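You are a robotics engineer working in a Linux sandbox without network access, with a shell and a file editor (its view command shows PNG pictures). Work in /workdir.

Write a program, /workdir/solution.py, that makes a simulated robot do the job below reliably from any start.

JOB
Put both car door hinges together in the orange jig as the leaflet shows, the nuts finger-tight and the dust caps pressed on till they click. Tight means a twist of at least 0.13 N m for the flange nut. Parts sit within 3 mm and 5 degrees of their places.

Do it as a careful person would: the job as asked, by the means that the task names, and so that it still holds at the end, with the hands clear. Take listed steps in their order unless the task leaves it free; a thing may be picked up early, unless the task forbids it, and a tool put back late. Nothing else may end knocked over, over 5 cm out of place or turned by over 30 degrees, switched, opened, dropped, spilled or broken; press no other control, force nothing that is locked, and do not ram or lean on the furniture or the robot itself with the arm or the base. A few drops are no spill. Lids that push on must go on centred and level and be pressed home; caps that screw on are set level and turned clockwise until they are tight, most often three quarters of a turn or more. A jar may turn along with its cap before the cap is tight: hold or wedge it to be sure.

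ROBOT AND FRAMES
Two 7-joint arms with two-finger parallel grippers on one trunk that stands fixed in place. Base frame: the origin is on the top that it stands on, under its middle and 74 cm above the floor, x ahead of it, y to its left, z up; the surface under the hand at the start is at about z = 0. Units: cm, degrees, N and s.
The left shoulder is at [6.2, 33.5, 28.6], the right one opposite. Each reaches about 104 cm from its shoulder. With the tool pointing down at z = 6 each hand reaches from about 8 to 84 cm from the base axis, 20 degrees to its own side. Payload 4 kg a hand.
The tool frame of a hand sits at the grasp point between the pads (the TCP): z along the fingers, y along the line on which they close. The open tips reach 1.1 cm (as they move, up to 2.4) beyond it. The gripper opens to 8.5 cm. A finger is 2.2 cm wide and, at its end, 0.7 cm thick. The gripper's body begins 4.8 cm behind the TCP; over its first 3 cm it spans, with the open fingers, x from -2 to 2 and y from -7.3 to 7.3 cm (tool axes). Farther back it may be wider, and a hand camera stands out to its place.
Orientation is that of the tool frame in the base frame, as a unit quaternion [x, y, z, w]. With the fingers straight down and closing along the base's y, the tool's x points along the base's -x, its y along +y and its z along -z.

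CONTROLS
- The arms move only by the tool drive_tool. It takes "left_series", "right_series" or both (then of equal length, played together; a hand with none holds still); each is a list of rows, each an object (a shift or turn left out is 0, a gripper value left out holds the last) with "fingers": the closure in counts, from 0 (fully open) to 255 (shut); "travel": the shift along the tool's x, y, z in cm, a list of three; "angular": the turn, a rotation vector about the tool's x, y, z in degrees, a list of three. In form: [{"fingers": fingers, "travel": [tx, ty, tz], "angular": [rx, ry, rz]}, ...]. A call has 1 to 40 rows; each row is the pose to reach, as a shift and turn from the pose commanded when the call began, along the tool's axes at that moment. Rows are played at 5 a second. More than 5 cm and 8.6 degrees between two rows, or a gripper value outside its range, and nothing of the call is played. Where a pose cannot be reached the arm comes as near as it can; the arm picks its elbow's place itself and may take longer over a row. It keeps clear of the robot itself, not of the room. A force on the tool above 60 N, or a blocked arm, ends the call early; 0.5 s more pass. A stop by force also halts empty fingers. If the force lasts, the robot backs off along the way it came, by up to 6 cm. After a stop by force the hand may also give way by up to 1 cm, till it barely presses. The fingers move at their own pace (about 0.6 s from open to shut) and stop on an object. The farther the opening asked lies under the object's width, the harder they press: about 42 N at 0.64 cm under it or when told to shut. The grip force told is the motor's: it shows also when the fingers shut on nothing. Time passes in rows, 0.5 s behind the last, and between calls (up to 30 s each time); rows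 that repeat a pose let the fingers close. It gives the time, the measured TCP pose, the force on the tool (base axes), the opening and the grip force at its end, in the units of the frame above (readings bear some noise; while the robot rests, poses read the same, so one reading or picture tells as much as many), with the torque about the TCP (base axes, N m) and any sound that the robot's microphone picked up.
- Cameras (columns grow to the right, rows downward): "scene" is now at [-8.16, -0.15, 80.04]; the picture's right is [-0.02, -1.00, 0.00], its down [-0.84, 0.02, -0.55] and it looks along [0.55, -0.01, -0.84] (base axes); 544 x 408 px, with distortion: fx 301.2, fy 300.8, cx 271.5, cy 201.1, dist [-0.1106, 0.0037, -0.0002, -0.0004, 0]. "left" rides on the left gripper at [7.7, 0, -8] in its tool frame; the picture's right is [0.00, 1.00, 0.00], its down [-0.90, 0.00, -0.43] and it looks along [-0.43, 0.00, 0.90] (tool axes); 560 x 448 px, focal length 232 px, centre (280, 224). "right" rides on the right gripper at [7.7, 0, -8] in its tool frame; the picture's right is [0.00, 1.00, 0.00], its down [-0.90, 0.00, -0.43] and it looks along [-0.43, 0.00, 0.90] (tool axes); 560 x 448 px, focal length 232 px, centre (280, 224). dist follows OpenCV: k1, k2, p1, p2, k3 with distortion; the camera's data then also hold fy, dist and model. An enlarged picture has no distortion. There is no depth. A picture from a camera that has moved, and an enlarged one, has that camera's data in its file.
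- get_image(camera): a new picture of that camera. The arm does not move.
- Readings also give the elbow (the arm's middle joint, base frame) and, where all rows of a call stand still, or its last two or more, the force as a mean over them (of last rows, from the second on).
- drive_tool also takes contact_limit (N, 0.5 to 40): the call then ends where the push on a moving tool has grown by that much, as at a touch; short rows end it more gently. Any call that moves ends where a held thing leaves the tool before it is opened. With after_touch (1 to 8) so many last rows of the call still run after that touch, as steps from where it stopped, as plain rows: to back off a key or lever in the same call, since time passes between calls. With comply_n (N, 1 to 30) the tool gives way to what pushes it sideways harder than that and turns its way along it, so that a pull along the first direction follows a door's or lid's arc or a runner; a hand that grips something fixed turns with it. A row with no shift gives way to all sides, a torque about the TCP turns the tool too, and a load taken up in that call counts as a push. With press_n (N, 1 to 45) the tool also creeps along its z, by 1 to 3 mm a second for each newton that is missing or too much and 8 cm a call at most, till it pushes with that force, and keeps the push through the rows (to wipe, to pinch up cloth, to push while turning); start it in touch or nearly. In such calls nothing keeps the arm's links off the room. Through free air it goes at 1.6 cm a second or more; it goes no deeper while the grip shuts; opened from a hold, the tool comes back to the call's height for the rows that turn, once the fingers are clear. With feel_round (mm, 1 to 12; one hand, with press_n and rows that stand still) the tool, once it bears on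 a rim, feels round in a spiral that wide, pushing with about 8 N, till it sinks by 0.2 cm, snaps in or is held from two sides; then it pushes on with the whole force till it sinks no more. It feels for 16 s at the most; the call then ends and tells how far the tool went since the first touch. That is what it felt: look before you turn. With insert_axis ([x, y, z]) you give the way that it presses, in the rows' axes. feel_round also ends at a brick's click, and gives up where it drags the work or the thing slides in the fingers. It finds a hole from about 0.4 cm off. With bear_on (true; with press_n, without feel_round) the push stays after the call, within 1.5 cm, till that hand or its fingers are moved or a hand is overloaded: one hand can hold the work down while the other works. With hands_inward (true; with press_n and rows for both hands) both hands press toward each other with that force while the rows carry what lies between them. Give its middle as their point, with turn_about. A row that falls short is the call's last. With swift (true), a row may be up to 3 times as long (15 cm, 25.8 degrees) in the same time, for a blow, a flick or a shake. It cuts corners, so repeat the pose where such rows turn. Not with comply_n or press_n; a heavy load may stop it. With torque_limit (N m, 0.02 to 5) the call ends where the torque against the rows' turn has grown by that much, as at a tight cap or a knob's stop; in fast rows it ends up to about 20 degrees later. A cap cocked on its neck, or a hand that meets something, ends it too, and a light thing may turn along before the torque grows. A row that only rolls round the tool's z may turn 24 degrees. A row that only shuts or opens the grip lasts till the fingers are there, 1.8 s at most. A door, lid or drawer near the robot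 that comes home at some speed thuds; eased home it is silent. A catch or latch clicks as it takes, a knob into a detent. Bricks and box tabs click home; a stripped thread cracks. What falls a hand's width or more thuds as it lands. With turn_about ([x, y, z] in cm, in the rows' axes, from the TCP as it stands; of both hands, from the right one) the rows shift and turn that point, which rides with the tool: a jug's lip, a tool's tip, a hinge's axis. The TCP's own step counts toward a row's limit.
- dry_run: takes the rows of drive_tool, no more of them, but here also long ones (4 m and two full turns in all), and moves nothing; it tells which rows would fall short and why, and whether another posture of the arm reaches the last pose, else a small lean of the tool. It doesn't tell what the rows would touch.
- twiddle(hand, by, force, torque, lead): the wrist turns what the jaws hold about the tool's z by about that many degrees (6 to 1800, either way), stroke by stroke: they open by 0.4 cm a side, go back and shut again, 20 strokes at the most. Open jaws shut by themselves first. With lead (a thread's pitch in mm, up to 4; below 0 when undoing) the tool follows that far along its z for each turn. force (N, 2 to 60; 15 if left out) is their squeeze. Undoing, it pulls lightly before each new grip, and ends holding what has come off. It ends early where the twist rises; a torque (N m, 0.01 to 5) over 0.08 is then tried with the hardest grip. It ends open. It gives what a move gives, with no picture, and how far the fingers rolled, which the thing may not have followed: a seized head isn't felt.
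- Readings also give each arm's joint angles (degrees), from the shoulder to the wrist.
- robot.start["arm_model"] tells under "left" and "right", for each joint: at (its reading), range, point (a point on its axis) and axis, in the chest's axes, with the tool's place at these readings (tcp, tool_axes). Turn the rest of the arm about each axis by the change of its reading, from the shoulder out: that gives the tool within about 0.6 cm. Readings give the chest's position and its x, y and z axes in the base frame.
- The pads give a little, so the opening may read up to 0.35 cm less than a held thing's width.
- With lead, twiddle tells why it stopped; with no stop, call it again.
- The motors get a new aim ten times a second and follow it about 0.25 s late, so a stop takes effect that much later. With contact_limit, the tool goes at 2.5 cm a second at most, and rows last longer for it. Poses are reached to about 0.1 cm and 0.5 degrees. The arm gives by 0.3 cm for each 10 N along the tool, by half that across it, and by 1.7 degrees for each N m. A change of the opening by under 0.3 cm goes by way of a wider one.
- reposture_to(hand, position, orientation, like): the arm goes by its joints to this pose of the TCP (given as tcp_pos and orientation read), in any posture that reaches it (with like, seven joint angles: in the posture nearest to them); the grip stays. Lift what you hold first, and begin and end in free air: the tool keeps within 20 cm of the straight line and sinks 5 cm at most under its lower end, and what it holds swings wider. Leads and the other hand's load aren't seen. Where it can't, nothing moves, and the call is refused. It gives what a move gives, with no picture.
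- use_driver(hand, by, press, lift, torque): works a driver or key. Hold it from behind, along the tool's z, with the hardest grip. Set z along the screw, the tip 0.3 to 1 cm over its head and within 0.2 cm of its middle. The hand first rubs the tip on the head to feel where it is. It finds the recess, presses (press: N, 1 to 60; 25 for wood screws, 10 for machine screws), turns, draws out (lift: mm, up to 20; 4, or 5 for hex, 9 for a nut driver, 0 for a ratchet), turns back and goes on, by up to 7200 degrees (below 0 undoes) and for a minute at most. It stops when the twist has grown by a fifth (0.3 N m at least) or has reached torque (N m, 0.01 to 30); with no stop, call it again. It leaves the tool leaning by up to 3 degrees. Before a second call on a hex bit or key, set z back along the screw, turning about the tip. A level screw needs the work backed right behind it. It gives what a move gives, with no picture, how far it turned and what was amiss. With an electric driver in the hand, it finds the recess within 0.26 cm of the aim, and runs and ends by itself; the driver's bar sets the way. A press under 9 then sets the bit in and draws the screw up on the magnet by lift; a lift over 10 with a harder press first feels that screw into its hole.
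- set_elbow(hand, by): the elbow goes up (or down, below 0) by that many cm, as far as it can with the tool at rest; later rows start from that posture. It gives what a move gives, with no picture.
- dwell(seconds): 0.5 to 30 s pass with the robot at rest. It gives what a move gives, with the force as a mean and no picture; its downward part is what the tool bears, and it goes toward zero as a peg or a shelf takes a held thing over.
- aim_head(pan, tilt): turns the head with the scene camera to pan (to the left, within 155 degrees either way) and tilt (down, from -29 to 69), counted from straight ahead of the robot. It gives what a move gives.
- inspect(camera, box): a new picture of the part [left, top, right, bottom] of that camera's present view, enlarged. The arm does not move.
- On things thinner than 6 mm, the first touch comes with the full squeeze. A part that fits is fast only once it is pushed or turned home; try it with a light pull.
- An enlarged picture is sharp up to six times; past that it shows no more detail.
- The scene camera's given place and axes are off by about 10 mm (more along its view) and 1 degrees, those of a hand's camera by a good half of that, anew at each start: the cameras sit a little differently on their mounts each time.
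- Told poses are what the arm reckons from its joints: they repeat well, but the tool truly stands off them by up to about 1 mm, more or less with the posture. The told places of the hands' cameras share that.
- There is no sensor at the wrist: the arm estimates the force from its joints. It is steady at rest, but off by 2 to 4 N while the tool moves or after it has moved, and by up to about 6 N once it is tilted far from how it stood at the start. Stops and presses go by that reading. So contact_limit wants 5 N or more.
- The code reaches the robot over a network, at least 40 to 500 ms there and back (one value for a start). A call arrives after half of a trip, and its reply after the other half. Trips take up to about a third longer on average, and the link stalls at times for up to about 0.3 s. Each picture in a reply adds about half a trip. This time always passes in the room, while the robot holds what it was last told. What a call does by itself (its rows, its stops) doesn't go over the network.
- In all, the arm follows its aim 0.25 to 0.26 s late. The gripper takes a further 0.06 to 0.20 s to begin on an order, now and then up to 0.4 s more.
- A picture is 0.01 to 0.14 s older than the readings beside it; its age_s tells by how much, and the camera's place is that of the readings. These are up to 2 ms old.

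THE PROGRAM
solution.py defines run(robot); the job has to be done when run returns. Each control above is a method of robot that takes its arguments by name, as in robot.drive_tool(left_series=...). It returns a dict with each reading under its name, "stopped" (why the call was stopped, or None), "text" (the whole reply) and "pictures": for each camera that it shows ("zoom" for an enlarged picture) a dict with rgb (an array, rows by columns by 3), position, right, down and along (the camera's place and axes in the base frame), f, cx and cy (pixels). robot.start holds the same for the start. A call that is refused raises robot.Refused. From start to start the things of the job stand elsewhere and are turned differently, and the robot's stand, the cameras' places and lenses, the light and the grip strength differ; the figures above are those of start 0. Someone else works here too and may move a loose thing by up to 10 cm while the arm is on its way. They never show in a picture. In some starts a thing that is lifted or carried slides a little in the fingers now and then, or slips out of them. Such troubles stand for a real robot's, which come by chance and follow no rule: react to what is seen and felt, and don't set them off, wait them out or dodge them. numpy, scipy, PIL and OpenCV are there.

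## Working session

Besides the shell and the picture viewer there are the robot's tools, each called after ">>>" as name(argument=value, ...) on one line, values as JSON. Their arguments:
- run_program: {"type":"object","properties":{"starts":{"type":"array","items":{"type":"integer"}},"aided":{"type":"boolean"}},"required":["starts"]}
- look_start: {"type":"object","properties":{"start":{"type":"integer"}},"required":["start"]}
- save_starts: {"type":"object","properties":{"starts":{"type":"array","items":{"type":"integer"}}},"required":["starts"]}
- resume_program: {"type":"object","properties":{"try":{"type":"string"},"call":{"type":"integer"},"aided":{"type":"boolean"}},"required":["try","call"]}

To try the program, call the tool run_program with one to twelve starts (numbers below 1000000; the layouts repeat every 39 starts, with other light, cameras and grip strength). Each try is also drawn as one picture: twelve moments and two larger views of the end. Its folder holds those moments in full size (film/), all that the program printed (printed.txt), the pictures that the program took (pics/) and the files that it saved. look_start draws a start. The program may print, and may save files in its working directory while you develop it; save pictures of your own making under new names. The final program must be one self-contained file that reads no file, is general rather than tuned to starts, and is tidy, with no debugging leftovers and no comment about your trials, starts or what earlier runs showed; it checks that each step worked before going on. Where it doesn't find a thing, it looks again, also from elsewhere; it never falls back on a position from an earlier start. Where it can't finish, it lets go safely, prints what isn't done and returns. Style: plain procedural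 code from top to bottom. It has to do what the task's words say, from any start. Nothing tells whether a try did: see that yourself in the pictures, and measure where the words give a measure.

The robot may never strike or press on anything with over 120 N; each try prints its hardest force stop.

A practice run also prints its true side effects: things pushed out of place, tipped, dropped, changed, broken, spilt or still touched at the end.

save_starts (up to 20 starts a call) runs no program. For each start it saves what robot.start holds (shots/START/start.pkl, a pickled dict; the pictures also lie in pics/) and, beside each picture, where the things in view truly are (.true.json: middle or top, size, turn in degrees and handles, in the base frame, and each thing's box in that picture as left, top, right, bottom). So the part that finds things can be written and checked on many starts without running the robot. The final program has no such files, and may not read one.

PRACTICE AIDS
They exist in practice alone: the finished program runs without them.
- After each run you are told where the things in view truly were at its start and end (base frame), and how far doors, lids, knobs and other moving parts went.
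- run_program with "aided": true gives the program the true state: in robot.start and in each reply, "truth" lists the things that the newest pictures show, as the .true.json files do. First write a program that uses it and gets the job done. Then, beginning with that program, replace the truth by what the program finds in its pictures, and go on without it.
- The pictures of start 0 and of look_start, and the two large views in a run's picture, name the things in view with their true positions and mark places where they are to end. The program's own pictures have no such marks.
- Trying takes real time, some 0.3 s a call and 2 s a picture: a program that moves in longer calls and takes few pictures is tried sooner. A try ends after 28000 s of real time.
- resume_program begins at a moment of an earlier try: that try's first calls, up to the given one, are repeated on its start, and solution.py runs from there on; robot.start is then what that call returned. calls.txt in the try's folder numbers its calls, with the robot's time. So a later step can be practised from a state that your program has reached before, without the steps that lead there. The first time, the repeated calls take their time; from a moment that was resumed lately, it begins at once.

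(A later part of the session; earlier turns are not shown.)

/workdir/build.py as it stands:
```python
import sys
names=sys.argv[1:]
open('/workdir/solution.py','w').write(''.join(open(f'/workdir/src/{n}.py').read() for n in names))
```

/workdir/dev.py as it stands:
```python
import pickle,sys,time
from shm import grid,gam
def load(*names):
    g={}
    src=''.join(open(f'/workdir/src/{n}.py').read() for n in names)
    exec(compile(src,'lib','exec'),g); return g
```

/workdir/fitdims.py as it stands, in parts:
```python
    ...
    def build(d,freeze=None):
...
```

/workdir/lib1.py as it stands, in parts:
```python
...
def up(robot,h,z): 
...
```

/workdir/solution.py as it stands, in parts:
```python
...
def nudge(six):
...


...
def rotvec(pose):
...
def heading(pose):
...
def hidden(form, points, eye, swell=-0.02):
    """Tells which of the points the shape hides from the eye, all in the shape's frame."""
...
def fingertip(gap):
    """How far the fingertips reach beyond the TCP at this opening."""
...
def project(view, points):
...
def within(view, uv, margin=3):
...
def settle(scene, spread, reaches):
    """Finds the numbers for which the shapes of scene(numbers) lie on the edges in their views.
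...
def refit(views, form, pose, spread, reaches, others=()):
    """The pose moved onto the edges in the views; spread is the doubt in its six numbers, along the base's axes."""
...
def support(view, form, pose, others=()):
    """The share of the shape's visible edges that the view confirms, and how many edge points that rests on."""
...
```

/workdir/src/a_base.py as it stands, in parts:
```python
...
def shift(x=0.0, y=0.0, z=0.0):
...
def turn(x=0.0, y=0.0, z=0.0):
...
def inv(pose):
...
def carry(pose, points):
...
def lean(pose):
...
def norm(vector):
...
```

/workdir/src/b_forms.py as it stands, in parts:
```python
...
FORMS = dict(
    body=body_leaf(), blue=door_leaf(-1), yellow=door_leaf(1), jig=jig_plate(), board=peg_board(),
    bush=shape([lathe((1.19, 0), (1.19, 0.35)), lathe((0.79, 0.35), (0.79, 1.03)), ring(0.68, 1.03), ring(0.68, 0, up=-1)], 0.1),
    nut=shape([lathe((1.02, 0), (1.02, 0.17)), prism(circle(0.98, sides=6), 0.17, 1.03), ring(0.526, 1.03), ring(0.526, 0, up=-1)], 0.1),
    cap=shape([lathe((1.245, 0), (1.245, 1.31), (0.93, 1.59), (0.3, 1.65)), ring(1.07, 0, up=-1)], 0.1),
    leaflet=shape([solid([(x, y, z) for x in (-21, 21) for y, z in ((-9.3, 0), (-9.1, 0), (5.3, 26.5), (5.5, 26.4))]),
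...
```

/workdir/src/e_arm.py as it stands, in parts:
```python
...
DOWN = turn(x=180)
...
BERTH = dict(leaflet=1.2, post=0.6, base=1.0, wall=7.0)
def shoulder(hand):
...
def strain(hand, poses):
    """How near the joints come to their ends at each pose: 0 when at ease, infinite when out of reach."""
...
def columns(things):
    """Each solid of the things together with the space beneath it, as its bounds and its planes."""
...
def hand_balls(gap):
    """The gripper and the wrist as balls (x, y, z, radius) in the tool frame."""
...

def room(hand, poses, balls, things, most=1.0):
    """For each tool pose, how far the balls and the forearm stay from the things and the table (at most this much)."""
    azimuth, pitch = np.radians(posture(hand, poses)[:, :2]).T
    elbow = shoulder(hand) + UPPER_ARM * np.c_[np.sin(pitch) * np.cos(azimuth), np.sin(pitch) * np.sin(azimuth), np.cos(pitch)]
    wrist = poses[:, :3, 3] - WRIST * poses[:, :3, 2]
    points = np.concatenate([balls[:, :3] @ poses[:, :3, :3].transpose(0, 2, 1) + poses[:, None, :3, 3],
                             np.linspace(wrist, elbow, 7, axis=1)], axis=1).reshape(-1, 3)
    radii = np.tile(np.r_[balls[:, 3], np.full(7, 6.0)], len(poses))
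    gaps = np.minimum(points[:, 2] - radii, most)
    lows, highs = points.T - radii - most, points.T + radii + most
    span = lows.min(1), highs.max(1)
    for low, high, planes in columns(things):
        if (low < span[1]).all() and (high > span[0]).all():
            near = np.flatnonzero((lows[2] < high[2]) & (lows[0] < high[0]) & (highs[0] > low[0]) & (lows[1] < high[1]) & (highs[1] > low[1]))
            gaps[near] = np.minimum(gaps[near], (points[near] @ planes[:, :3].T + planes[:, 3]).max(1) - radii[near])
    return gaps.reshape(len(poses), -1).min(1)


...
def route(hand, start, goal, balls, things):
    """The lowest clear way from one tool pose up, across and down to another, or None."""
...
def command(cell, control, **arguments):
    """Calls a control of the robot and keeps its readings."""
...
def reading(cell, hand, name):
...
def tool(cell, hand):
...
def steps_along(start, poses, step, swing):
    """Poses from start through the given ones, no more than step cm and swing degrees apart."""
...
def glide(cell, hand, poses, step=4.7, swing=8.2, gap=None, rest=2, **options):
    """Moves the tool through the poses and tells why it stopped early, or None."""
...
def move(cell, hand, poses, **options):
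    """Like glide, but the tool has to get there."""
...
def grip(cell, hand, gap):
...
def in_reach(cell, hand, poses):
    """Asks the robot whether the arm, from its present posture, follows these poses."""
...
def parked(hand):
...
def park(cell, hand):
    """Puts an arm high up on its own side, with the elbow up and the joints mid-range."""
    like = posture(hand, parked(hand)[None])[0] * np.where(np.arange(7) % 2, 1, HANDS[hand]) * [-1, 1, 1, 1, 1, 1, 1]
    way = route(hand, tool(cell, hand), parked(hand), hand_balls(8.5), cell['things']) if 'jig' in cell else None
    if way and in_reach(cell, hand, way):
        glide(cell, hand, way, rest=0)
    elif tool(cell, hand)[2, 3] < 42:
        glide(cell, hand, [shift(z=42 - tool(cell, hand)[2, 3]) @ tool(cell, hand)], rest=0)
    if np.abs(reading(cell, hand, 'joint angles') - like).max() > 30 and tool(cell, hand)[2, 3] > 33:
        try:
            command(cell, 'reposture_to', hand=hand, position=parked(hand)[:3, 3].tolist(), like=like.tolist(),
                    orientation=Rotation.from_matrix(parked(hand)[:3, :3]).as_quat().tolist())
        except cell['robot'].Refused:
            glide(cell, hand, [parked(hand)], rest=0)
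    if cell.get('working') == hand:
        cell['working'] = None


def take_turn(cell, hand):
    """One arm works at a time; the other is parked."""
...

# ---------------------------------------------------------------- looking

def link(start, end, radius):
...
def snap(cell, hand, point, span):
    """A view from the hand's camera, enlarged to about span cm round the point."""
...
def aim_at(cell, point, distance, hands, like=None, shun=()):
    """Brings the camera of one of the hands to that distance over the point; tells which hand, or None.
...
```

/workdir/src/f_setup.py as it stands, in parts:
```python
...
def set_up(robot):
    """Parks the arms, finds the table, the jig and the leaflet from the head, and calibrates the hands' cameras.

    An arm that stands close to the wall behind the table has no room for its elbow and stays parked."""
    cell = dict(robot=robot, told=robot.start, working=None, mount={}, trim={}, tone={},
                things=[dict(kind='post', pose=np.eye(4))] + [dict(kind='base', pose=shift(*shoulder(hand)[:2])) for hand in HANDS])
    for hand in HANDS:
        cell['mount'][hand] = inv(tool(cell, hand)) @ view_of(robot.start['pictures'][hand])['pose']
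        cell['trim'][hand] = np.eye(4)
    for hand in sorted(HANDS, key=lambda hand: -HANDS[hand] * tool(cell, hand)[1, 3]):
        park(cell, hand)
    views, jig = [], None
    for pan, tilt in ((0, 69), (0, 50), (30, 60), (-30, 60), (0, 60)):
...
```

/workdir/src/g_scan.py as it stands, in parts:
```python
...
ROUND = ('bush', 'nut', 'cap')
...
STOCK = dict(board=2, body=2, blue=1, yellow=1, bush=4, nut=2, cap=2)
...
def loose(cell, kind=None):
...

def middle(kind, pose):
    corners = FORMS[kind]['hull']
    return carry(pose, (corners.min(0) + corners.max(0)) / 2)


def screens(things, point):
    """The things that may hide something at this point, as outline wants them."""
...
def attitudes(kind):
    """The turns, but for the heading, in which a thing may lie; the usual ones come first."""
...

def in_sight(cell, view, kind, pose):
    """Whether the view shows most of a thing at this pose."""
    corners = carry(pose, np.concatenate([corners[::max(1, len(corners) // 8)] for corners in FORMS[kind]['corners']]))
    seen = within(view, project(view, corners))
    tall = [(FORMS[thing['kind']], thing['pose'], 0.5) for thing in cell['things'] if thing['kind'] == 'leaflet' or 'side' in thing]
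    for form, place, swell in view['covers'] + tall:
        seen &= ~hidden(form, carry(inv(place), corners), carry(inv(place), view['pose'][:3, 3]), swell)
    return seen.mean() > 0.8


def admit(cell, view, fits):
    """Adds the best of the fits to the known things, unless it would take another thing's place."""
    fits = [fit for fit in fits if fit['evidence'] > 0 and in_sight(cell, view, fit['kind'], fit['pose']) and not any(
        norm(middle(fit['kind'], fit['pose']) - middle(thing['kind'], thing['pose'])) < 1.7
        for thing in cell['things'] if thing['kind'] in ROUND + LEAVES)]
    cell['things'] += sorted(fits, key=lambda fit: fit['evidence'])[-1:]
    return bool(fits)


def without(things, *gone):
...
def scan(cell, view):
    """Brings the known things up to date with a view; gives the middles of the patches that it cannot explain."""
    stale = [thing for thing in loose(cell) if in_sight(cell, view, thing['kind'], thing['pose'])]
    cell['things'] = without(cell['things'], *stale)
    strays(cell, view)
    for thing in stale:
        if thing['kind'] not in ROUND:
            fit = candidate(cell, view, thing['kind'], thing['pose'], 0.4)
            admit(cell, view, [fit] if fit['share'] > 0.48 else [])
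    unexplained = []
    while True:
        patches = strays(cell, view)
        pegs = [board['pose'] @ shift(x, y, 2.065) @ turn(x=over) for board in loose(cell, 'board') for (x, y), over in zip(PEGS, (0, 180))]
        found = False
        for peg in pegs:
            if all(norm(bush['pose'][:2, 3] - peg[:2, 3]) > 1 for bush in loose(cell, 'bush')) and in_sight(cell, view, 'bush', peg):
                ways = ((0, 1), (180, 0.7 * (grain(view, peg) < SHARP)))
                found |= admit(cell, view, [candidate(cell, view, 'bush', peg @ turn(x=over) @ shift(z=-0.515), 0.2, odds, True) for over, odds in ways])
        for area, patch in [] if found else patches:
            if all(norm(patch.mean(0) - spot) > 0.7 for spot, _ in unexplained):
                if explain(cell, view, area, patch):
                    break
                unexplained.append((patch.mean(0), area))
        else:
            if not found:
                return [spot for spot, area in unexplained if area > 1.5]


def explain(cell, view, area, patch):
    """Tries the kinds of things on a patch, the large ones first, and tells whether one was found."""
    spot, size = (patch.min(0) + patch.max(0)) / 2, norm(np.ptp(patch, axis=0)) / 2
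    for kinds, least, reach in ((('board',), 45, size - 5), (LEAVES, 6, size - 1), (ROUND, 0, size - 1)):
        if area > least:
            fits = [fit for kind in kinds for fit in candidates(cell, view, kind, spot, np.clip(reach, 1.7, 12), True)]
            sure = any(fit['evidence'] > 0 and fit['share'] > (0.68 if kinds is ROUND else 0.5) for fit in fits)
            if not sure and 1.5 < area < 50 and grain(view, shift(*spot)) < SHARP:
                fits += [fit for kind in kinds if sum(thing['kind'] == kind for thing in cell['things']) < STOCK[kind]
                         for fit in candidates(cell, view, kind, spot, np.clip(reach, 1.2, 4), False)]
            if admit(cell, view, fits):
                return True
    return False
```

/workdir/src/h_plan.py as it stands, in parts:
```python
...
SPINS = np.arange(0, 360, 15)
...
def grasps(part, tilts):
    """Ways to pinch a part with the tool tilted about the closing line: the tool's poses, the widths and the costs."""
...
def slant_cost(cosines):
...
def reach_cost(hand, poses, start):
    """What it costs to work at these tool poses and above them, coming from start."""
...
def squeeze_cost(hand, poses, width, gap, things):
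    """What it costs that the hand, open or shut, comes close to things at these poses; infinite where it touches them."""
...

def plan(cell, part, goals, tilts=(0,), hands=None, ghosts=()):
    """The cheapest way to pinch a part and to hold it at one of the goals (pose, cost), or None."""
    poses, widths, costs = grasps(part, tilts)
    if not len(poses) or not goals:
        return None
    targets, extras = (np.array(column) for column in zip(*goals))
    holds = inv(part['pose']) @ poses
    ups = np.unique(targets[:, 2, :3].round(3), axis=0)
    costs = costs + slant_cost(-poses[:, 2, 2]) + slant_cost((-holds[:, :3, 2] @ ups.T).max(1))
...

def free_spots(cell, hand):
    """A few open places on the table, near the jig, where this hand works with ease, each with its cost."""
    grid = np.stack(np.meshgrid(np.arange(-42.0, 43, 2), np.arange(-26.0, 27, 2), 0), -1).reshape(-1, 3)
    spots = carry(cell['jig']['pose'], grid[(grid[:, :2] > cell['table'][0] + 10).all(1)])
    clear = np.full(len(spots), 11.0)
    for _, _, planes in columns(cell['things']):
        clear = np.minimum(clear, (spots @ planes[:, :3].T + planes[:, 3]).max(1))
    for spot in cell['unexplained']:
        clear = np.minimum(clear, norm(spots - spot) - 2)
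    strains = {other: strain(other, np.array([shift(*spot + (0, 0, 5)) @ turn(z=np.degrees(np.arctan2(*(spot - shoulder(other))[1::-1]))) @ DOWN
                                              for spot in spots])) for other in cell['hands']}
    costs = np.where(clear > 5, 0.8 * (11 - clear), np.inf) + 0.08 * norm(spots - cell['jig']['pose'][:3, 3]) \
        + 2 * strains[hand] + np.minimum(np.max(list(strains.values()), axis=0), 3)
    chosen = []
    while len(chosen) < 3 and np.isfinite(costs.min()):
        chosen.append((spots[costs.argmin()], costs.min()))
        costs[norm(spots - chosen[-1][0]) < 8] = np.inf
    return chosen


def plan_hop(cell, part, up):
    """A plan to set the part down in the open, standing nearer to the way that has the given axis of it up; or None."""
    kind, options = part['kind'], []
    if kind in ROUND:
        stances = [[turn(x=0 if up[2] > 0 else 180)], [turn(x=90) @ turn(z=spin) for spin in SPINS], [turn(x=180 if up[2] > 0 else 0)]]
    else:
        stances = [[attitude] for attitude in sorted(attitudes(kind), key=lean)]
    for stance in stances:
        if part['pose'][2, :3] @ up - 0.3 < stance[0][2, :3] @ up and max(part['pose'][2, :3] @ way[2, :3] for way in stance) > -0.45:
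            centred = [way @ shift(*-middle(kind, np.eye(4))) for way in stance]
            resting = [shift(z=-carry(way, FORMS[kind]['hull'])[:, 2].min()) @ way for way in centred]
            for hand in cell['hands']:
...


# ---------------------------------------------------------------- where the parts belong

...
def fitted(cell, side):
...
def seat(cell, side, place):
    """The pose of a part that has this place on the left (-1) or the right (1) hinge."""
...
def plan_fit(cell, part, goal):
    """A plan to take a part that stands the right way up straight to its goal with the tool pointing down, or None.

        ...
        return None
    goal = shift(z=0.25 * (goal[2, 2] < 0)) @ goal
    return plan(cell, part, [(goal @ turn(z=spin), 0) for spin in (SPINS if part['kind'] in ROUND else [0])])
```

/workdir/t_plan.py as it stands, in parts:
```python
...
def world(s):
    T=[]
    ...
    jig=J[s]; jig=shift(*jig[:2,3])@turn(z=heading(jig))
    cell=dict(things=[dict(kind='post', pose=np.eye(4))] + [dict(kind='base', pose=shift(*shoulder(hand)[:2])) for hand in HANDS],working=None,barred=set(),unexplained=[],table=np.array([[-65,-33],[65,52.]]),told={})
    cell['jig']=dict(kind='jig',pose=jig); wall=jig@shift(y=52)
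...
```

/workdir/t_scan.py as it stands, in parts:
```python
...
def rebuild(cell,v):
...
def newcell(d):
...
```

```bash
cd /workdir && export OMP_NUM_THREADS=1 OPENBLAS_NUM_THREADS=1 && python3 - <<'E'
p='/workdir/src/h_plan.py'; s=open(p).read()
a=s.index("def plan(cell"); b=s.index("def free_spots")
s=s[:a]+'''def best_place(cell, job, goals, things, limit=np.inf):
    """The cost and the tool pose of the best way to hold the pinched part at one of the goals (poses, costs)."""
    places = goals[0] @ inv(job['hold'])
    able = np.flatnonzero((np.abs(places[:, 2, 1]) < 0.2) & (places[:, 2, 2] < -0.48))
    if len(able):
        costs = goals[1][able] + reach_cost(job['hand'], places[able], job['grasp'])
        first = [k for k in np.argsort(costs)[:30] if costs[k] < limit]
        if first:
            costs = costs[first] + squeeze_cost(job['hand'], places[able[first]], job['width'], job['gap'], things)
            return costs.min(), places[able[first[costs.argmin()]]]
    return np.inf, None


def plan(cell, part, goals, tilts=(0,), hands=None, ghosts=()):
    """The cheapest way to pinch a part and to hold it at one of the goals (poses, costs), or None."""
    poses, widths, costs = grasps(part, tilts)
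    if not len(poses) or not len(goals[0]):
        return None
    ups = np.unique(goals[0][:, 2, :3].round(3), axis=0) @ part['pose'][:3, :3].T
    costs = costs + slant_cost(-poses[:, 2, 2]) + slant_cost((-poses[:, :3, 2] @ ups.T).max(1))
    options = []
    for hand in hands or cell['hands']:
        totals = costs + reach_cost(hand, poses, tool(cell, hand)) + 1.5 * (hand != cell['working'])
        for other, pose in cell['failed']:
            totals += 6 * (other == hand) * (norm(poses[:, :3, 3] - pose[:3, 3]) < 1.5) * ((poses[:, :3, :3] * pose[:3, :3]).sum((1, 2)) > 2.7)
        options += [(totals[k], hand, k) for k in np.flatnonzero(np.isfinite(totals))]
    things, best = [*cell['things'], *ghosts], dict(cost=np.inf)
    for cost, hand, k in sorted(options)[:2500]:
        if cost + goals[1].min() >= best['cost'] - 1:
            break
        job = dict(hand=hand, part=part, grasp=poses[k], width=widths[k], hold=inv(poses[k]) @ part['pose'])
        if carry(job['hold'], FORMS[part['kind']]['hull'])[:, 2].min() < -4.2:
            continue
        squeeze, job['gap'] = min((squeeze_cost(hand, poses[k:k + 1], widths[k], gap, things)[0], gap)
                                  for gap in np.round(widths[k] + np.array([0.9, 0.55]), 2))
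        if cost + squeeze < best['cost']:
            more, job['place'] = best_place(cell, job, goals, without(things, part), best['cost'] - cost - squeeze)
            best = min(best, job | dict(cost=cost + squeeze + more), key=lambda job: job['cost'])
    return best if 'hand' in best else None


'''+s[b:]
a=s.index("def plan_hop"); b=s.index("# ---------------------------------------------------------------- where the parts belong")
s=s[:a]+'''def resting_places(cell, hand, kind, stance, up):
    """Goals (poses, costs) for setting a part down in the open in one of the turns of a stance.

    Unless its axis up then points upward, it is headed so that a hand can come at it from that side."""
    centred = [way @ shift(*-middle(kind, np.eye(4))) for way in stance]
    resting = [shift(z=-carry(way, FORMS[kind]['hull'])[:, 2].min()) @ way for way in centred]
    axis, goals = stance[0][:3, :3] @ up, []
    halfway = turn(z=np.degrees(np.arctan2(axis[1], axis[0]))) @ turn(y=min(45, np.degrees(np.arccos(np.clip(axis[2], -1, 1))) / 2))
    for spot, cost in free_spots(cell, hand):
        for yaw in range(0, 360, 30):
            frame = shift(*spot) @ turn(z=yaw)
            nexts = np.array([frame @ halfway @ shift(z=3) @ turn(z=half) @ DOWN for half in (0, 180)])
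            later = min(20, *(2 * strain(other, nexts).min() for other in cell['hands'])) if axis[2] < 0.9 else 0
            goals += [(shift(z=drop) @ frame @ way, cost + later + 5 * drop) for drop in (0, 0.3, 0.6) for way in resting]
    return np.array([pose for pose, _ in goals]).reshape(-1, 4, 4), np.array([cost for _, cost in goals])


def plan_hop(cell, part, up):
    """A plan to set the part down in the open with its axis up nearer to upright, or at least no farther from it; or None."""
    kind, now = part['kind'], part['pose'][2, :3]
    if kind in ROUND:
        stances = [[turn(x=0 if up[2] > 0 else 180)], [turn(x=90) @ turn(z=spin) for spin in SPINS], [turn(x=180 if up[2] > 0 else 0)]]
    else:
        stances = [[attitude] for attitude in sorted(attitudes(kind), key=lean)]
    for stance in stances:
        if stance[0][2, :3] @ up > now @ up - 0.3 and max(way[2, :3] @ now for way in stance) > -0.45:
            jobs = [plan(cell, part, resting_places(cell, hand, kind, stance, up), range(-60, 61, 10), [hand]) for hand in cell['hands']]
            if any(jobs):
                return min(filter(None, jobs), key=lambda job: job['cost'])
    return None


'''+s[b:]
s=s.replace("""    goal = shift(z=0.25 * (goal[2, 2] < 0)) @ goal
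    return plan(cell, part, [(goal @ turn(z=spin), 0) for spin in (SPINS if part['kind'] in ROUND else [0])])
""","""    poses = np.array([shift(z=0.25 * (goal[2, 2] < 0)) @ goal @ turn(z=spin) for spin in (SPINS if part['kind'] in ROUND else [0])])
    job = plan(cell, part, (poses, np.zeros(len(poses))))
    return job and job | dict(direct=True)
""")
open(p,'w').write(s)
E
sed -i 's/barred=set()/failed=[]/' t_plan.py
(python3 t_plan.py 21 27 33 > /tmp/o1 & python3 t_plan.py 36 37 28 > /tmp/o2; wait; cat /tmp/o1 /tmp/o2 | sed 's/ d-\?0.0//g')
cat > t.py <<'E'
from t_scan import *
g=load('a_base','b_forms','c_vision','d_find','e_arm','g_scan','h_plan'); globals().update(g)
for s,k in((26,'cap'),(67,'nut')):
    d=pickle.load(open(glob.glob(f'runs/01[34]_start{s}/col.pkl')[-1],'rb')); cell=newcell(d)
    for v in d['views']:
        if v['tag']!='cal': scan(cell,rebuild(cell,v))
    cell.update(failed=[],unexplained=[],hands=['left','right'],working=None)
    part=max(loose(cell,k),key=lambda p:lean(p['pose'])); print(carry(inv(cell['jig']['pose']),part['pose'][:3,3]),(inv(cell['jig']['pose'])@part['pose'])[:3,2])
    t=time.time(); job=plan_hop(cell,part,np.array([0,0,1.])); print(time.time()-t)
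    if job: print(job['cost'],job['hand'],job['width'],job['gap'],180-lean(job['grasp']),180-lean(job['place']),job['hold'].round(2))
E
python3 t.py
```

```text
21 body:l6 body:r7 bush:[r10 w1.58 20/20]r3 bush:l3 blue:l3 yellow:l3 bush:[r7 w2.38 10/10]l4 bush:r7 nut:l2 nut:[r7 w1.7 10/10]l3 cap:l3 cap:[l15 w2.49 40/50][l16 w2.49 30/60]r3 8s
27 body:l4 body:[r14 w6.32 30/30]r5 bush:r3 bush:l3 blue:[r7 w0.6 10/10]r4 yellow:r3 bush:r4 bush:l4 nut:l3 nut:[l7 w1.7 20/20]r3 cap:l3 cap:[r16 w2.49 40/50][l18 w2.49 30/60]l3 7s
33 body:r7 body:r4 bush:[r7 w1.58 10/10]r3 bush:l3 blue:r3 yellow:r5 bush:[r6 w2.38 10/10]r4 bush:r7 nut:r2 nut:[r6 w1.7 20/20]r3 cap:l3 cap:[l13 w2.49 40/50][l16 w2.49 50/40 d0.3]r2 5s
36 body:r5 body:l6 bush:l3 bush:[r7 w1.58 10/10]r4 blue:[r7 w0.6 20/20]r4 yellow:r3 bush:[r6 w2.38 10/10]r4 bush:l4 nut:r3 nut:[r24 w2.04 30/60][l21 w2.04 40/50 d0.6]r3 cap:r2 cap:l3 9s
37 body:r7 body:r7 bush:l3 bush:[r8 w1.58 10/10]r3 blue:l3 yellow:l4 bush:[r7 w2.38 10/10]r4 bush:l4 nut:r3 nut:l15t cap:r3 cap:[r16 w2.49 40/50][r15 w2.49 50/40 d0.3]r3 8s
28 body:[r11 w6.32 20/20]l5 body:l5 bush:r6 bush:l3 blue:r3 yellow:l4 bush:r4 bush:r7 nut:[l6 w1.7 10/10]r2 nut:[r12 w2.04 30/17]r3 cap:r4 cap:r3 3s
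[10.68164119 -2.53931567  0.6440084 ] [-0.02560089 -0.53311787  0.84565355]
0.2978513240814209
8.941510652449779 left 2.49 3.39 10.000000000000028 22.257973879877625 [[ 0.04  0.92 -0.38  0.3 ]
 [ 1.   -0.04  0.    0.  ]
 [-0.02 -0.38 -0.93  2.95]
 [ 0.    0.    0.    1.  ]]
[-12.44571683  -0.85583775   0.72920202] [-0.72813046 -0.01123789  0.68534644]
0.30238771438598633
12.049303579157172 right 2.04 2.94 19.99999999999997 26.737141080198683 [[-0.7  -0.56  0.45 -0.92]
 [-0.63  0.78  0.   -0.  ]
 [-0.35 -0.28 -0.89  2.53]
 [ 0.    0.    0.    1.  ]]
```

```bash
cd /workdir && python3 - <<'E'
p='/workdir/src/e_arm.py'; s=open(p).read()
s=s.replace('''def room(hand''','''def load(cell):
    """The working hand with what it holds, as balls."""
    if cell['held'] is None:
        return hand_balls(8.5)
    points = carry(cell['held']['hold'], FORMS[cell['held']['part']['kind']]['points'][::5])
    return np.r_[hand_balls(cell['held']['gap']), np.c_[points, np.zeros(len(points))]]


def room(hand''')
s=s.replace("way = route(hand, tool(cell, hand), parked(hand), hand_balls(8.5), cell['things']) if 'jig' in cell else None","way = route(hand, tool(cell, hand), parked(hand), load(cell), cell['things']) if 'jig' in cell else None")
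s=s.replace("cell.get('working')","cell['working']")
s=s.replace('''# ---------------------------------------------------------------- looking
''','''def travel(cell, hand, goal, **options):
    """Takes a hand by a clear way to a tool pose; where there is none from its present posture, by way of its parking place."""
    take_turn(cell, hand)
    for last in (False, True):
        way = route(hand, tool(cell, hand), goal, load(cell), cell['things'])
        if way and in_reach(cell, hand, way):
            return move(cell, hand, way, rest=3, **options)
        if last:
            raise RuntimeError(f'the {hand} arm has no clear way')
        park(cell, hand)
        cell['working'] = hand


def rise(cell, hand, height, **options):
    return glide(cell, hand, [shift(z=height) @ tool(cell, hand)], **options)


def lower(cell, hand, pose, limit=8):
    """Goes down to a tool pose, slowly at the end, unless it touches something; tells how far above the pose it ends."""
    near = [shift(z=1.2) @ pose] if tool(cell, hand)[2, 3] > pose[2, 3] + 1.5 else []
    steps = steps_along(tool(cell, hand), near, 0.5, 3)
    glide(cell, hand, steps + steps_along((steps or [tool(cell, hand)])[-1], [pose], 0.2, 3), contact_limit=limit)
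    return tool(cell, hand)[2, 3] - pose[2, 3]


# ---------------------------------------------------------------- looking
''')
open(p,'w').write(s)
p='/workdir/src/f_setup.py'; s=open(p).read()
s=s.replace("working=None, mount={}, trim={}, tone={},","working=None, held=None, mount={}, trim={}, tone={}, failed=[], unexplained=[], lost={},")
open(p,'w').write(s)
p='/workdir/src/g_scan.py'; s=open(p).read()
s=s.replace('''"""Brings the known things up to date with a view; gives the middles of the patches that it cannot explain."""''','''"""Brings the known things up to date with a view, and the list of spots where something unknown shows."""''')
s=s.replace("""                return [spot for spot, area in unexplained if area > 1.5]
""","""                break
    cell['lost'] |= {thing['kind']: thing['pose'][:3, 3] for thing in stale if missing(cell, thing['kind'])}
    cell['unexplained'] = [spot for spot in cell['unexplained'] if not in_sight(cell, view, 'cap', shift(*spot))]
    cell['unexplained'] += [spot for spot, area in unexplained if area > 1.5]
""")
s=s.replace("if sum(thing['kind'] == kind for thing in cell['things']) < STOCK[kind]","if missing(cell, kind)")
s=s.replace("def middle(","""def missing(cell, kind):
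    return sum(thing['kind'] == kind for thing in cell['things']) < STOCK[kind]


def middle(""")
s+='''

def search(cell, kinds, centre, spread):
    """Looks over the table, first within about spread cm of the centre, until all things of these kinds are known."""
    grid = np.stack(np.meshgrid(*(np.arange(low + 4, high - 4, 3.0) for low, high in cell['table'].T), 0), -1).reshape(-1, 3)
    spots = carry(cell['jig']['pose'], grid)
    tall = [thing for thing in cell['things'] if thing['kind'] in BERTH]
    for _, _, planes in columns(tall):
        spots = spots[(spots @ planes[:, :3].T + planes[:, 3]).max(1) > 0]
    spots = spots[np.min([norm(spots - shoulder(hand)) for hand in cell['hands']], axis=0) < 100]
    doubt = np.exp(-(norm(spots - centre) / spread) ** 2) + 0.03 * np.exp(-(norm(spots - cell['jig']['pose'][:3, 3]) / 45) ** 2)
    fields = np.exp(-(norm(spots[:, None] - spots) / 17) ** 4)
    eyes, tried = [], []
    for _ in range(18):
        if not any(missing(cell, kind) for kind in kinds):
            return
        here = tool(cell, cell['working'] or cell['hands'][0])[:3, 3]
        worth = fields @ doubt / (1 + norm(spots - here) / 100)
        odd = [spot for spot in cell['unexplained'] if all(norm(spot - other) > 3 for other in tried)]
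        if odd and worth.max() < 12:
            point, distance, span = min(odd, key=lambda spot: norm(spot - centre)), 22, 26
            tried.append(point)
        else:
            point, distance, span = spots[worth.argmax()], 45, 60
            doubt *= 1 - 0.4 * fields[worth.argmax()]
        hand = aim_at(cell, point, distance, cell['hands'], shun=eyes)
        if hand:
            view = snap(cell, hand, point, span)
            scan(cell, view)
            eyes.append(view['pose'][:3, 3])
            doubt[shown(cell, view, spots, 30)] *= 0.1
'''
a=s.index("def in_sight"); b=s.index("def admit")
s=s[:a]+'''def shown(cell, view, points, margin=3):
    """Tells which points lie in the picture and behind neither the robot, the leaflet nor a fitted part."""
    seen = within(view, project(view, points), margin)
    tall = [(FORMS[thing['kind']], thing['pose'], 0.3) for thing in cell['things'] if thing['kind'] == 'leaflet' or 'side' in thing]
    for form, place, swell in view['covers'] + tall:
        seen &= ~hidden(form, carry(inv(place), points), carry(inv(place), view['pose'][:3, 3]), swell)
    return seen


def in_sight(cell, view, kind, pose):
    corners = np.concatenate([corners[::max(1, len(corners) // 8)] for corners in FORMS[kind]['corners']])
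    return shown(cell, view, carry(pose, corners)).mean() > 0.8


'''+s[b:]
open(p,'w').write(s)
E
cat > src/i_do.py <<'E'


# ---------------------------------------------------------------- picking up and setting down

def look_again(cell, hand, part):
    """Looks at a part from where the hand is, and gives it as it lies now."""
    point = middle(part['kind'], part['pose'])
    for span, within_cm in ((18, 2), (60, 15)):
        view = snap(cell, hand, point, span)
        scan(cell, view)
        near = [(norm(middle(thing['kind'], thing['pose']) - point), k, thing) for k, thing in enumerate(loose(cell, part['kind']))]
        if near and min(near)[0] < within_cm and min(near)[2] is not part:
            return min(near)[2], span < 20
    cell['things'] = without(cell['things'], part)
    cell['lost'][part['kind']] = point
    raise RuntimeError(f"the {part['kind']} is not where it was")


def pick_up(cell, part, goal, aside=False):
    """Grasps a part after a close look at it, so that it can go to its goal or else to a better place on the table."""
    fresh = False
    for _ in range(5):
        job = (None if aside else plan_fit(cell, part, goal)) or plan_hop(cell, part, goal[2, :3])
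        if job is None:
            hand = None if fresh else aim_at(cell, middle(part['kind'], part['pose']), 20, cell['hands'])
            if hand is None:
                raise RuntimeError(f"there is no way to grasp the {part['kind']}")
        else:
            hand, hover = job['hand'], shift(z=HOVER) @ job['grasp']
            cell['failed'].append((hand, job['grasp']))
            change = inv(tool(cell, hand)) @ hover
            if fresh and norm(change[:3, 3]) < 3 and norm(rotvec(change)) < 50:
                break
            travel(cell, hand, hover, gap=8.5)
            cell['failed'].pop()
        part, fresh = look_again(cell, hand, part)
    else:
        raise RuntimeError(f"no grasp of the {part['kind']} held up to a second look")
    cell['held'] = job
    onward = route(hand, job['grasp'], shift(z=6) @ job['place'], load(cell), without(cell['things'], part))
    cell['held'] = None
    if not onward or not in_reach(cell, hand, [hover, job['grasp'], *onward, job['place']]):
        raise RuntimeError(f"the {hand} arm cannot carry the {part['kind']} in this grasp")
    move(cell, hand, [hover, shift(z=4.5) @ job['grasp']], gap=job['gap'], rest=3)
    if lower(cell, hand, job['grasp']) > 0.2:
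        raise RuntimeError(f"the fingers met something above the {part['kind']}")
    gap = grip(cell, hand, 0)
    if not job['width'] - 0.5 < gap < job['width'] + 0.2 or gap < 0.3:
        grip(cell, hand, job['gap'])
        raise RuntimeError(f"the fingers closed to {gap} cm on the {part['kind']}")
    cell['failed'].pop()
    cell['things'], cell['held'] = without(cell['things'], part), job
    job['shut'] = gap
    move(cell, hand, [shift(z=4) @ tool(cell, hand)], step=2, rest=0)
    return job


def still_held(cell):
    job = cell['held']
    return job is not None and reading(cell, job['hand'], 'finger_gap') > max(0.25, 0.6 * job['shut'])


def let_go(cell):
    """Opens the fingers a little and lifts the hand clear."""
    job, cell['held'] = cell['held'], None
    grip(cell, job['hand'], job['gap'])
    rise(cell, job['hand'], 4, step=2, rest=0)


def set_down(cell, place):
    """Sets the held part on the table at this pose of the tool."""
    job = cell['held']
    travel(cell, job['hand'], shift(z=5) @ place)
    if lower(cell, job['hand'], place, 6) > 1.2:
        cell['unexplained'].append(place[:3, 3] * [1, 1, 0])
        raise RuntimeError('something is in the way on the table')
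    if not still_held(cell):
        raise RuntimeError(f"the {job['part']['kind']} has left the fingers")
    pose = place @ job['hold']
    let_go(cell)
    cell['things'].append(dict(kind=job['part']['kind'], pose=shift(z=-carry(pose, FORMS[job['part']['kind']]['hull'])[:, 2].min()) @ pose))


def recover(cell):
    """Leaves the working hand empty and in free air; a part that it still holds goes back on the table."""
    hand, job = cell['working'], cell['held']
    if hand is None:
        return
    spot = carry(tool(cell, hand), (0, 0, 2)) * [1, 1, 0]
    if tool(cell, hand)[2, 3] < 13:
        rise(cell, hand, min(6, 13 - tool(cell, hand)[2, 3]), step=1.5)
    for _ in range(3):
        if still_held(cell):
            kind, pose = job['part']['kind'], job['part']['pose']
            goals = resting_places(cell, hand, kind, [shift(*-pose[:3, 3]) @ pose], pose[2, :3])
            place = best_place(cell, job, goals, cell['things'])[1]
            try:
                set_down(cell, shift(z=0.1) @ job['grasp'] if place is None else place)
            except RuntimeError:
                spot = carry(tool(cell, hand), (0, 0, 2)) * [1, 1, 0]
                rise(cell, hand, 5, step=1.5)
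    if cell['held']:
        cell['lost'][job['part']['kind']], cell['held'] = spot, None
        grip(cell, hand, job['gap'])


# ---------------------------------------------------------------- fitting parts

def sight_held(cell, view):
    """Measures how the part sits in the fingers."""
    job = cell['held']
    pinch = tool(cell, job['hand']) @ shift(z=fingertip(job['width']) - 0.5)
    form, start = FORMS[job['part']['kind']], inv(pinch) @ tool(cell, job['hand']) @ job['hold']
    fits = []
    for slide in (0, 0.3, 0.6):
        first = shift(z=slide) @ start
        numbers = settle(lambda six: [(view, form, pinch @ nudge(six) @ first, ())], (0.12, 0.08, 0.08, 0.5, 2, 0.5), (0.15, 0.08, 0.04, 0.03))
        pose = pinch @ nudge(numbers) @ first
        fits.append((support(view, form, pose)[0] - 0.12 * slide, slide, pose))
    share, _, pose = max(fits)
    if share > 0.3:
        job['hold'] = inv(tool(cell, job['hand'])) @ pose
    return share


def sight_pin(cell, view, side, blinds=()):
    """Measures where the body leaf of a hinge stands in its nest; the parts on its pin go along."""
    if fitted(cell, side):
        body = fitted(cell, side)[0]
        others = screens(without(cell['things'], body), body['pose'][:3, 3]) + list(blinds)
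        pose = refit([view], FORMS['body'], body['pose'], (0.1, 0.1, 0, 0, 0, 1), (0.15, 0.08, 0.04, 0.03), others)
        for thing in fitted(cell, side)[1:]:
            thing['pose'] = shift(*pose[:3, 3] - body['pose'][:3, 3]) @ thing['pose']
        body['pose'] = pose


def aligned(cell, goal):
    """The tool pose that puts the held part at its goal; a round part keeps its heading."""
    job = cell['held']
    now = tool(cell, job['hand'])
    part = now @ job['hold']
    spin = rotvec(goal @ inv(part))
    if job['part']['kind'] in ROUND:
        spin = np.degrees(np.cross(part[:3, 2], goal[:3, 2]))
    spin[:2] *= norm(spin[:2]) > 2
    return shift(*goal[:3, 3]) @ turn(*spin) @ shift(*-part[:3, 3]) @ now


def insert(cell, side, place):
    """Lines the held part up by sight over its place on a hinge, and lowers it there, feeling for the way in if need be."""
    job = cell['held']
    hand, kind = job['hand'], job['part']['kind']
    start = shift(z=dict(nut=0.8, cap=0.28).get(kind, 0)) @ place
    slack = dict(nut=0.2, cap=0.25).get(kind, 0.45)
    height = (5.8 if kind == 'body' else 9.0) - carry(place, FORMS[kind]['hull'])[:, 2].min()
    hover = shift(z=height - 0.25 * (place[2, 2] < 0)) @ job['place']
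    for _ in range(3):
        travel(cell, hand, hover)
        if not still_held(cell):
            raise RuntimeError(f'the {kind} has left the fingers')
        view = snap(cell, hand, middle(kind, tool(cell, hand) @ job['hold']) - (0, 0, 2), 9 if kind in ROUND else 14)
        sight_held(cell, view)
        sight_pin(cell, view, side, [(FORMS[kind], tool(cell, hand) @ job['hold'], 0.1)])
        target = aligned(cell, seat(cell, side, start))
        move(cell, hand, [shift(z=tool(cell, hand)[2, 3] - target[2, 3] - 1) @ target], rest=1)
        above = lower(cell, hand, shift(z=-0.15) @ target) - 0.15
        if above > slack and still_held(cell):
            command(cell, 'drive_tool', **{hand + '_series': [{}] * 3}, press_n=9, feel_round=4)
            above = tool(cell, hand)[2, 3] - target[2, 3]
            if above > slack:
                above = lower(cell, hand, shift(z=-0.15 - above) @ tool(cell, hand)) - 0.15
        if not still_held(cell):
            raise RuntimeError(f'the {kind} has left the fingers')
        if above <= slack:
            return target
        rise(cell, hand, hover[2, 3] - tool(cell, hand)[2, 3], step=1.5)
    raise RuntimeError(f'the {kind} does not go in')


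def tighten(cell, start):
    """Turns the nut, which sits on the start of its thread, until it is tight at the bottom of it."""
    hand = cell['held']['hand']
    for _ in range(6):
        told = command(cell, 'twiddle', hand=hand, by=1800, force=15, torque=0.2, lead=1.5)
        if told['stopped']:
            break
    sunk = start[2, 3] - tool(cell, hand)[2, 3]
    return 'twist' in (told['stopped'] or '') and sunk > 0.5


def press_home(cell):
    """Presses the held cap on till it clicks."""
    hand = cell['held']['hand']
    for force in (16, 22):
        if 'snap' in command(cell, 'drive_tool', **{hand + '_series': [{}] * 8}, press_n=force)['text']:
            return True
    return False


def in_place(cell, hand, thing):
    """Whether a picture shows the part where it belongs."""
    form, point = FORMS[thing['kind']], middle(thing['kind'], thing['pose'])
    view = snap(cell, hand, point, 14)
    if thing['kind'] != 'body':
        sight_pin(cell, view, thing['side'])
    others = screens(without(cell['things'], thing), point)
    play = 0.2 if thing['kind'] == 'body' else 0.06
    poses = [refit([view], form, thing['pose'] @ turn(z=spin), (play, play, 0.15, 1, 1, 3), (0.15, 0.08, 0.04, 0.03), others)
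             for spin in ((0, 15, 30, 45) if thing['kind'] == 'nut' else (0,))]
    share, _, pose = max((support(view, form, pose, others)[0], k, pose) for k, pose in enumerate(poses))
    off = inv(thing['pose']) @ pose
    print('      in_place', round(share, 2), off[:3, 3].round(2), rotvec(off).round(1))
    if share < 0.3 or norm(off[:3, 3]) > 0.35 or lean(off) > 5:
        return False
    thing['pose'] = shift(*pose[:2, 3], thing['pose'][2, 3]) @ turn(z=heading(off) * off[2, 2]) @ shift(*-thing['pose'][:3, 3]) @ thing['pose']
    return True


def fit(cell, side, place):
    """Puts the held part on a hinge, makes it fast, lets go and checks it."""
    hand, kind = cell['held']['hand'], cell['held']['part']['kind']
    target = insert(cell, side, place)
    fast = tighten(cell, target) if kind == 'nut' else press_home(cell) if kind == 'cap' else True
    let_go(cell)
    thing = dict(kind=kind, pose=seat(cell, side, place), side=side)
    cell['things'].append(thing)
    rise(cell, hand, 4, gap=8.5, rest=4)
    if not in_place(cell, hand, thing) or not fast:
        print('      NOT CONFIRMED', fast)


def in_the_way(cell):
    """A loose part, and its goal, that lies where the hinges will stand or where they would keep the fingers from it."""
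    ghosts = [dict(kind=kinds[side > 0], pose=seat(cell, side, place)) for _, kinds, place in STEPS for side in (-1, 1)]
    for part in loose(cell):
        if part['kind'] != 'board' and (np.abs(carry(inv(cell['jig']['pose']), middle(part['kind'], part['pose']))[:2] - (0, 2.9)) < (14, 7)).all():
            hull = carry(part['pose'], FORMS[part['kind']]['hull'])
            touches = any((hull @ planes[:, :3].T + planes[:, 3]).max(1).min() < 0.2 for _, _, planes in columns(ghosts))
            if (touches and hull[:, 2].max() > 2.1) or not plan(cell, part, (part['pose'][None], np.zeros(1)), ghosts=ghosts):
                return part
    return None


def install(cell, kind, side, place):
    """Gets a part of this kind to its place on one hinge, by way of the table where it needs another grasp."""
    troubles = 0
    for _ in range(20):
        try:
            if missing(cell, kind):
                search(cell, [kind], cell['lost'].get(kind, cell['jig']['pose'][:3, 3]), 12 if kind in cell['lost'] else 45)
            goal = seat(cell, side, place)
            blocking = in_the_way(cell)
            if blocking:
                upward = np.eye(4) if blocking['kind'] != 'bush' or blocking['pose'][2, 2] > 0 else DOWN
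                set_down(cell, pick_up(cell, blocking, upward, aside=True)['place'])
                continue
            if not loose(cell, kind):
                raise RuntimeError(f'no {kind} was found')
            part = min(loose(cell, kind), key=lambda part: norm(part['pose'][:3, 3] - goal[:3, 3]) - 100 * part['pose'][2, 2] * goal[2, 2])
            job = pick_up(cell, part, goal)
            if 'direct' in job:
                return fit(cell, side, place)
            set_down(cell, job['place'])
        except (RuntimeError, cell['robot'].Refused) as trouble:
            print('   ', trouble)
            recover(cell)
            troubles += 1
            if troubles == 8:
                break
    raise RuntimeError('too many attempts failed')


def run(robot):
    cell, views = set_up(robot)
    for view in views:
        scan(cell, view)
    search(cell, STOCK, cell['jig']['pose'][:3, 3], 45)
    for name, kinds, place in STEPS:
        for side, kind in zip((-1, 1), kinds):
            install(cell, kind, side, place)
    park(cell, cell['working'])
E
cat > src/x_dev.py <<'E'


# ======== development wrapper
import pickle, time, os, builtins, traceback
cv2.setNumThreads(1)
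_LOG = None; _T0 = time.time(); _V = []; _S = {}
def log(*a):
    global _LOG
    _LOG = _LOG or open('log.txt', 'w')
    builtins.print(f"{time.time()-_T0:4.0f} {_S.get('clock',0):5.1f}", *a, file=_LOG, flush=True)
def print(*a):
    log('>>', *a)
    if not str(a[0]).startswith('      '): builtins.print(f"{_S.get('clock',0):.0f}", *a)
def _r(x, n=2): return np.round(np.asarray(x, float), n).tolist()
def _pose(P): return f"{_r(P[:3,3])} h{heading(P):.0f} l{lean(P):.0f}"
def _state(cell): return {k: v for k, v in cell.items() if k != 'robot'} | dict(told={k: x for k, x in cell['told'].items() if k not in ('pictures',)})
def _wrap(name, after=None, before=None):
    f = globals()[name]
    def g(*a, **k):
        if before: before(*a, **k)
        r = f(*a, **k)
        if after: after(r, *a, **k)
        return r
    globals()[name] = g
def _snapped(view, cell, hand, point, span):
    n = len(_V); _V.append(1)
    strip = lambda t: {k: x for k, x in t.items() if k in ('kind', 'pose', 'side')}
    held = cell['held'] and (cell['held'] | dict(part=strip(cell['held']['part'])))
    pickle.dump(dict(view={k: view[k] for k in ('rgb', 'pose', 'told', 'f', 'centre', 'hand')}, told={k: x for k, x in cell['told'].items() if k not in ('pictures', 'truth', 'text')},
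                     things=[strip(t) for t in cell['things']], held=held, tone=cell['tone'], table=cell['table'], truth=_S.get('truth'), hands=cell.get('hands'),
                     caller=traceback.extract_stack()[-3].name), open(f'v{n:03d}.pkl', 'wb'))
    log(f'VIEW {n} call {_S["n"]}', traceback.extract_stack()[-3].name, hand, span)
_wrap('snap', _snapped)
_wrap('scan', lambda r, cell, view: log('  scan:', ' '.join(f"{t['kind']}{t.get('share',0):.2f}" for t in loose(cell)), 'odd', _r(cell['unexplained'], 0)))
def _job(r, cell, part, *a):
    if r: log('  plan', part['kind'], _pose(part['pose']), r['hand'], f"cost {r['cost']:.1f} w{r['width']} g{r['gap']} tilt {180-lean(r['grasp']):.0f}/{180-lean(r['place']):.0f}", 'direct' in r)
_wrap('plan_fit', _job); _wrap('plan_hop', _job)
def _held0(cell, view): _S['hold'] = cell['held']['hold']
def _held1(r, cell, view):
    a, b = _S['hold'], cell['held']['hold']; log('  held', round(r, 2), _r(b[:3, 3] - a[:3, 3]), _r(rotvec(b @ inv(a)), 1))
_wrap('sight_held', _held1, _held0)
def _pin(r, cell, view, side, *a):
    if fitted(cell, side): q = inv(cell['jig']['pose'] @ shift(side * PIN[0], PIN[1])) @ fitted(cell, side)[0]['pose']; log('  pin', _r(q[:2, 3]), round(heading(q), 1))
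_wrap('sight_pin', _pin)
_wrap('lower', lambda r, *a: log('  lower ->', round(r, 2)))
def _inst(cell, kind, side, place):
    log('INSTALL', kind, side, 'call', _S['n']); pickle.dump(_state(cell), open(f"cell{_S['n']:04d}.pkl", 'wb'))
_wrap('install', None, _inst)
_run = run
def run(robot):
    _S['n'] = 0
    class R:
        start = robot.start; Refused = robot.Refused
        def __getattr__(s, n):
            def f(**k):
                _S['n'] += 1
                r = getattr(robot, n)(**k)
                if 'truth' in r and n in ('inspect', 'get_image'): _S['truth'] = r['truth']
                if n == 'dry_run':
                    if 'fall short' in r['text']: log('   dry', r['text'][:300])
                elif 'left_tcp_pos' in r and n != 'aim_head':
                    _S['clock'] = r['clock']
                    h = k.get('hand') or ('left' if 'left_series' in k else 'right')
                    opt = {a: b for a, b in k.items() if not a.endswith('series') and a not in ('hand', 'position', 'orientation', 'like')}
                    extra = [l for l in r['text'].split('\n') if not l.startswith(('left_', 'right_', 'chest', 'head pan', 'clock', 'truth', 'stopped')) and l.strip()]
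                    log(f"{n[:5]} {h[0]} {len(k.get(h+'_series',[]))}", opt or '', r[h + '_tcp_pos'], 'F', _r(r[h + '_force'], 0), 'g', r[h + '_finger_gap'], 'J', [round(x) for x in r[h + '_joint angles']],
                        'STOP ' + r['stopped'] if r['stopped'] else '', ' | '.join(extra)[:400])
                return r
            return f
    try: _run(R())
    except Exception:
        print(traceback.format_exc()[-1500:])
    builtins.print('end', _S.get('clock'), f'real {time.time()-_T0:.0f}')
E
cat > mk.sh <<'E'
#!/bin/bash
cd /workdir && python3 build.py a_base b_forms c_vision d_find e_arm f_setup g_scan h_plan i_do "$@" && python3 -c "import ast;ast.parse(open('/workdir/solution.py').read())" && wc -l solution.py
E
chmod +x mk.sh; ./mk.sh x_dev; python3 -m pyflakes solution.py 2>/dev/null | head
```

```text
1622 solution.py
```

>>> run_program(starts=[64,70], aided=true)

```text
start 64: the program ran to its end; ended at 777 s after 276 calls; force stops 0; side effects: none; picture: runs/015_start64/film.png
truly, at the start (base frame, cm): body leaf middle [41.3, -11.8, 2.2], turned 142.0 degrees; blue dotted door leaf middle [37.8, 13.5, 2.0], turned -125.0 degrees; flanged bush middle [28.6, 27.8, 2.0], turned 93.0 degrees; flanged bush middle [28.9, 22.4, 2.0], turned 93.0 degrees; body leaf middle [17.0, 0.8, 2.2], turned -12.0 degrees; yellow dotted door leaf middle [16.0, -10.5, 2.0], turned -99.0 degrees; flanged bush middle [35.8, -25.1, 2.0], turned 57.0 degrees; flanged bush middle [32.9, -29.6, 2.0], turned 57.0 degrees; flange nut middle [16.5, 21.2, 0.5], turned 143.0 degrees; dust cap middle [42.1, 23.3, 0.8], turned 8.0 degrees; flange nut middle [17.4, -19.5, 0.5], turned 156.0 degrees; dust cap middle [30.8, -49.8, 0.8],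 turned 111.0 degrees; leaflet middle [60.2, 7.1, 13.3], turned -83.0 degrees; peg board middle [36.6, -28.8, 1.1], turned -123.0 degrees; peg board middle [31.5, 25.3, 1.1], turned -87.0 degrees
truly, at the end (base frame, cm): body leaf middle [29.4, -10.0, 4.4], turned -90.0 degrees; blue dotted door leaf middle [27.2, 1.5, 5.6], turned -89.0 degrees; flanged bush middle [28.8, -10.0, 3.7], turned -16.0 degrees; flanged bush middle [28.8, 0.0, 4.9], turned 132.0 degrees; body leaf middle [29.4, 0.0, 4.4], turned -90.0 degrees; yellow dotted door leaf middle [27.3, -11.4, 5.6], turned -89.0 degrees; flanged bush middle [28.8, 0.0, 3.7], turned 120.0 degrees; flanged bush middle [28.8, -10.0, 4.9], turned 49.0 degrees; dust cap middle [28.8, 0.0, 6.5], turned -8.0 degrees; dust cap middle [29.0, -9.7, 6.7], turned -95.0 degrees
505     the fingers closed to 0.0 cm on the nut
end 777.0 real 1088

start 70: the program ran to its end; ended at 1061 s after 370 calls; force stops 0; side effects: none; picture: runs/015_start70/film.png
truly, at the start (base frame, cm): body leaf middle [14.9, 16.4, 2.2], turned 145.0 degrees; blue dotted door leaf middle [38.1, 14.2, 2.0], turned 89.0 degrees; flanged bush middle [36.3, 27.6, 2.0], turned 84.0 degrees; flanged bush middle [35.7, 22.3, 2.0], turned 84.0 degrees; body leaf middle [22.2, -25.3, 2.2], turned 162.0 degrees; yellow dotted door leaf middle [15.4, -5.8, 2.0], turned 18.0 degrees; flanged bush middle [36.7, -31.6, 2.0], turned 72.0 degrees; flanged bush middle [35.1, -36.7, 2.0], turned 72.0 degrees; flange nut middle [38.0, -4.9, 0.5], turned -63.0 degrees; dust cap middle [30.6, 15.5, 0.8], turned -42.0 degrees; flange nut middle [28.3, -33.9, 0.5], turned -37.0 degrees; dust cap middle [45.0, -15.1, 0.8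], turned 128.0 degrees; leaflet middle [64.6, -2.0, 13.3], turned -85.0 degrees; peg board middle [38.7, 24.7, 1.1], turned -96.0 degrees; peg board middle [38.5, -34.9, 1.1], turned -108.0 degrees
truly, at the end (base frame, cm): body leaf middle [29.4, 0.1, 4.4], turned -90.0 degrees; blue dotted door leaf middle [27.2, 1.5, 5.6], turned -89.0 degrees; flanged bush middle [28.8, 0.1, 3.7], turned 90.0 degrees; flanged bush middle [28.8, 0.0, 4.9], turned 16.0 degrees; body leaf middle [29.4, -10.0, 4.4], turned -90.0 degrees; yellow dotted door leaf middle [27.3, -11.4, 5.6], turned -89.0 degrees; flanged bush middle [28.8, -10.0, 4.9], turned 161.0 degrees; flange nut middle [28.8, -10.0, 5.9], turned -32.0 degrees; dust cap middle [28.8, 0.1, 6.5], turned -27.0 degrees; dust cap middle [28.8, -9.9, 6.4], turned 161.0 degrees
371     stopped in row 2 (right hand): the held thing left the tool; the commanded pose is now the measured one
616     stopped in row 1 (right hand): the held thing left the tool; the commanded pose is now the measured one
702     the fingers closed to 0.0 cm on the nut
707     the nut is not where it was
end 1060.6 real 1445
```

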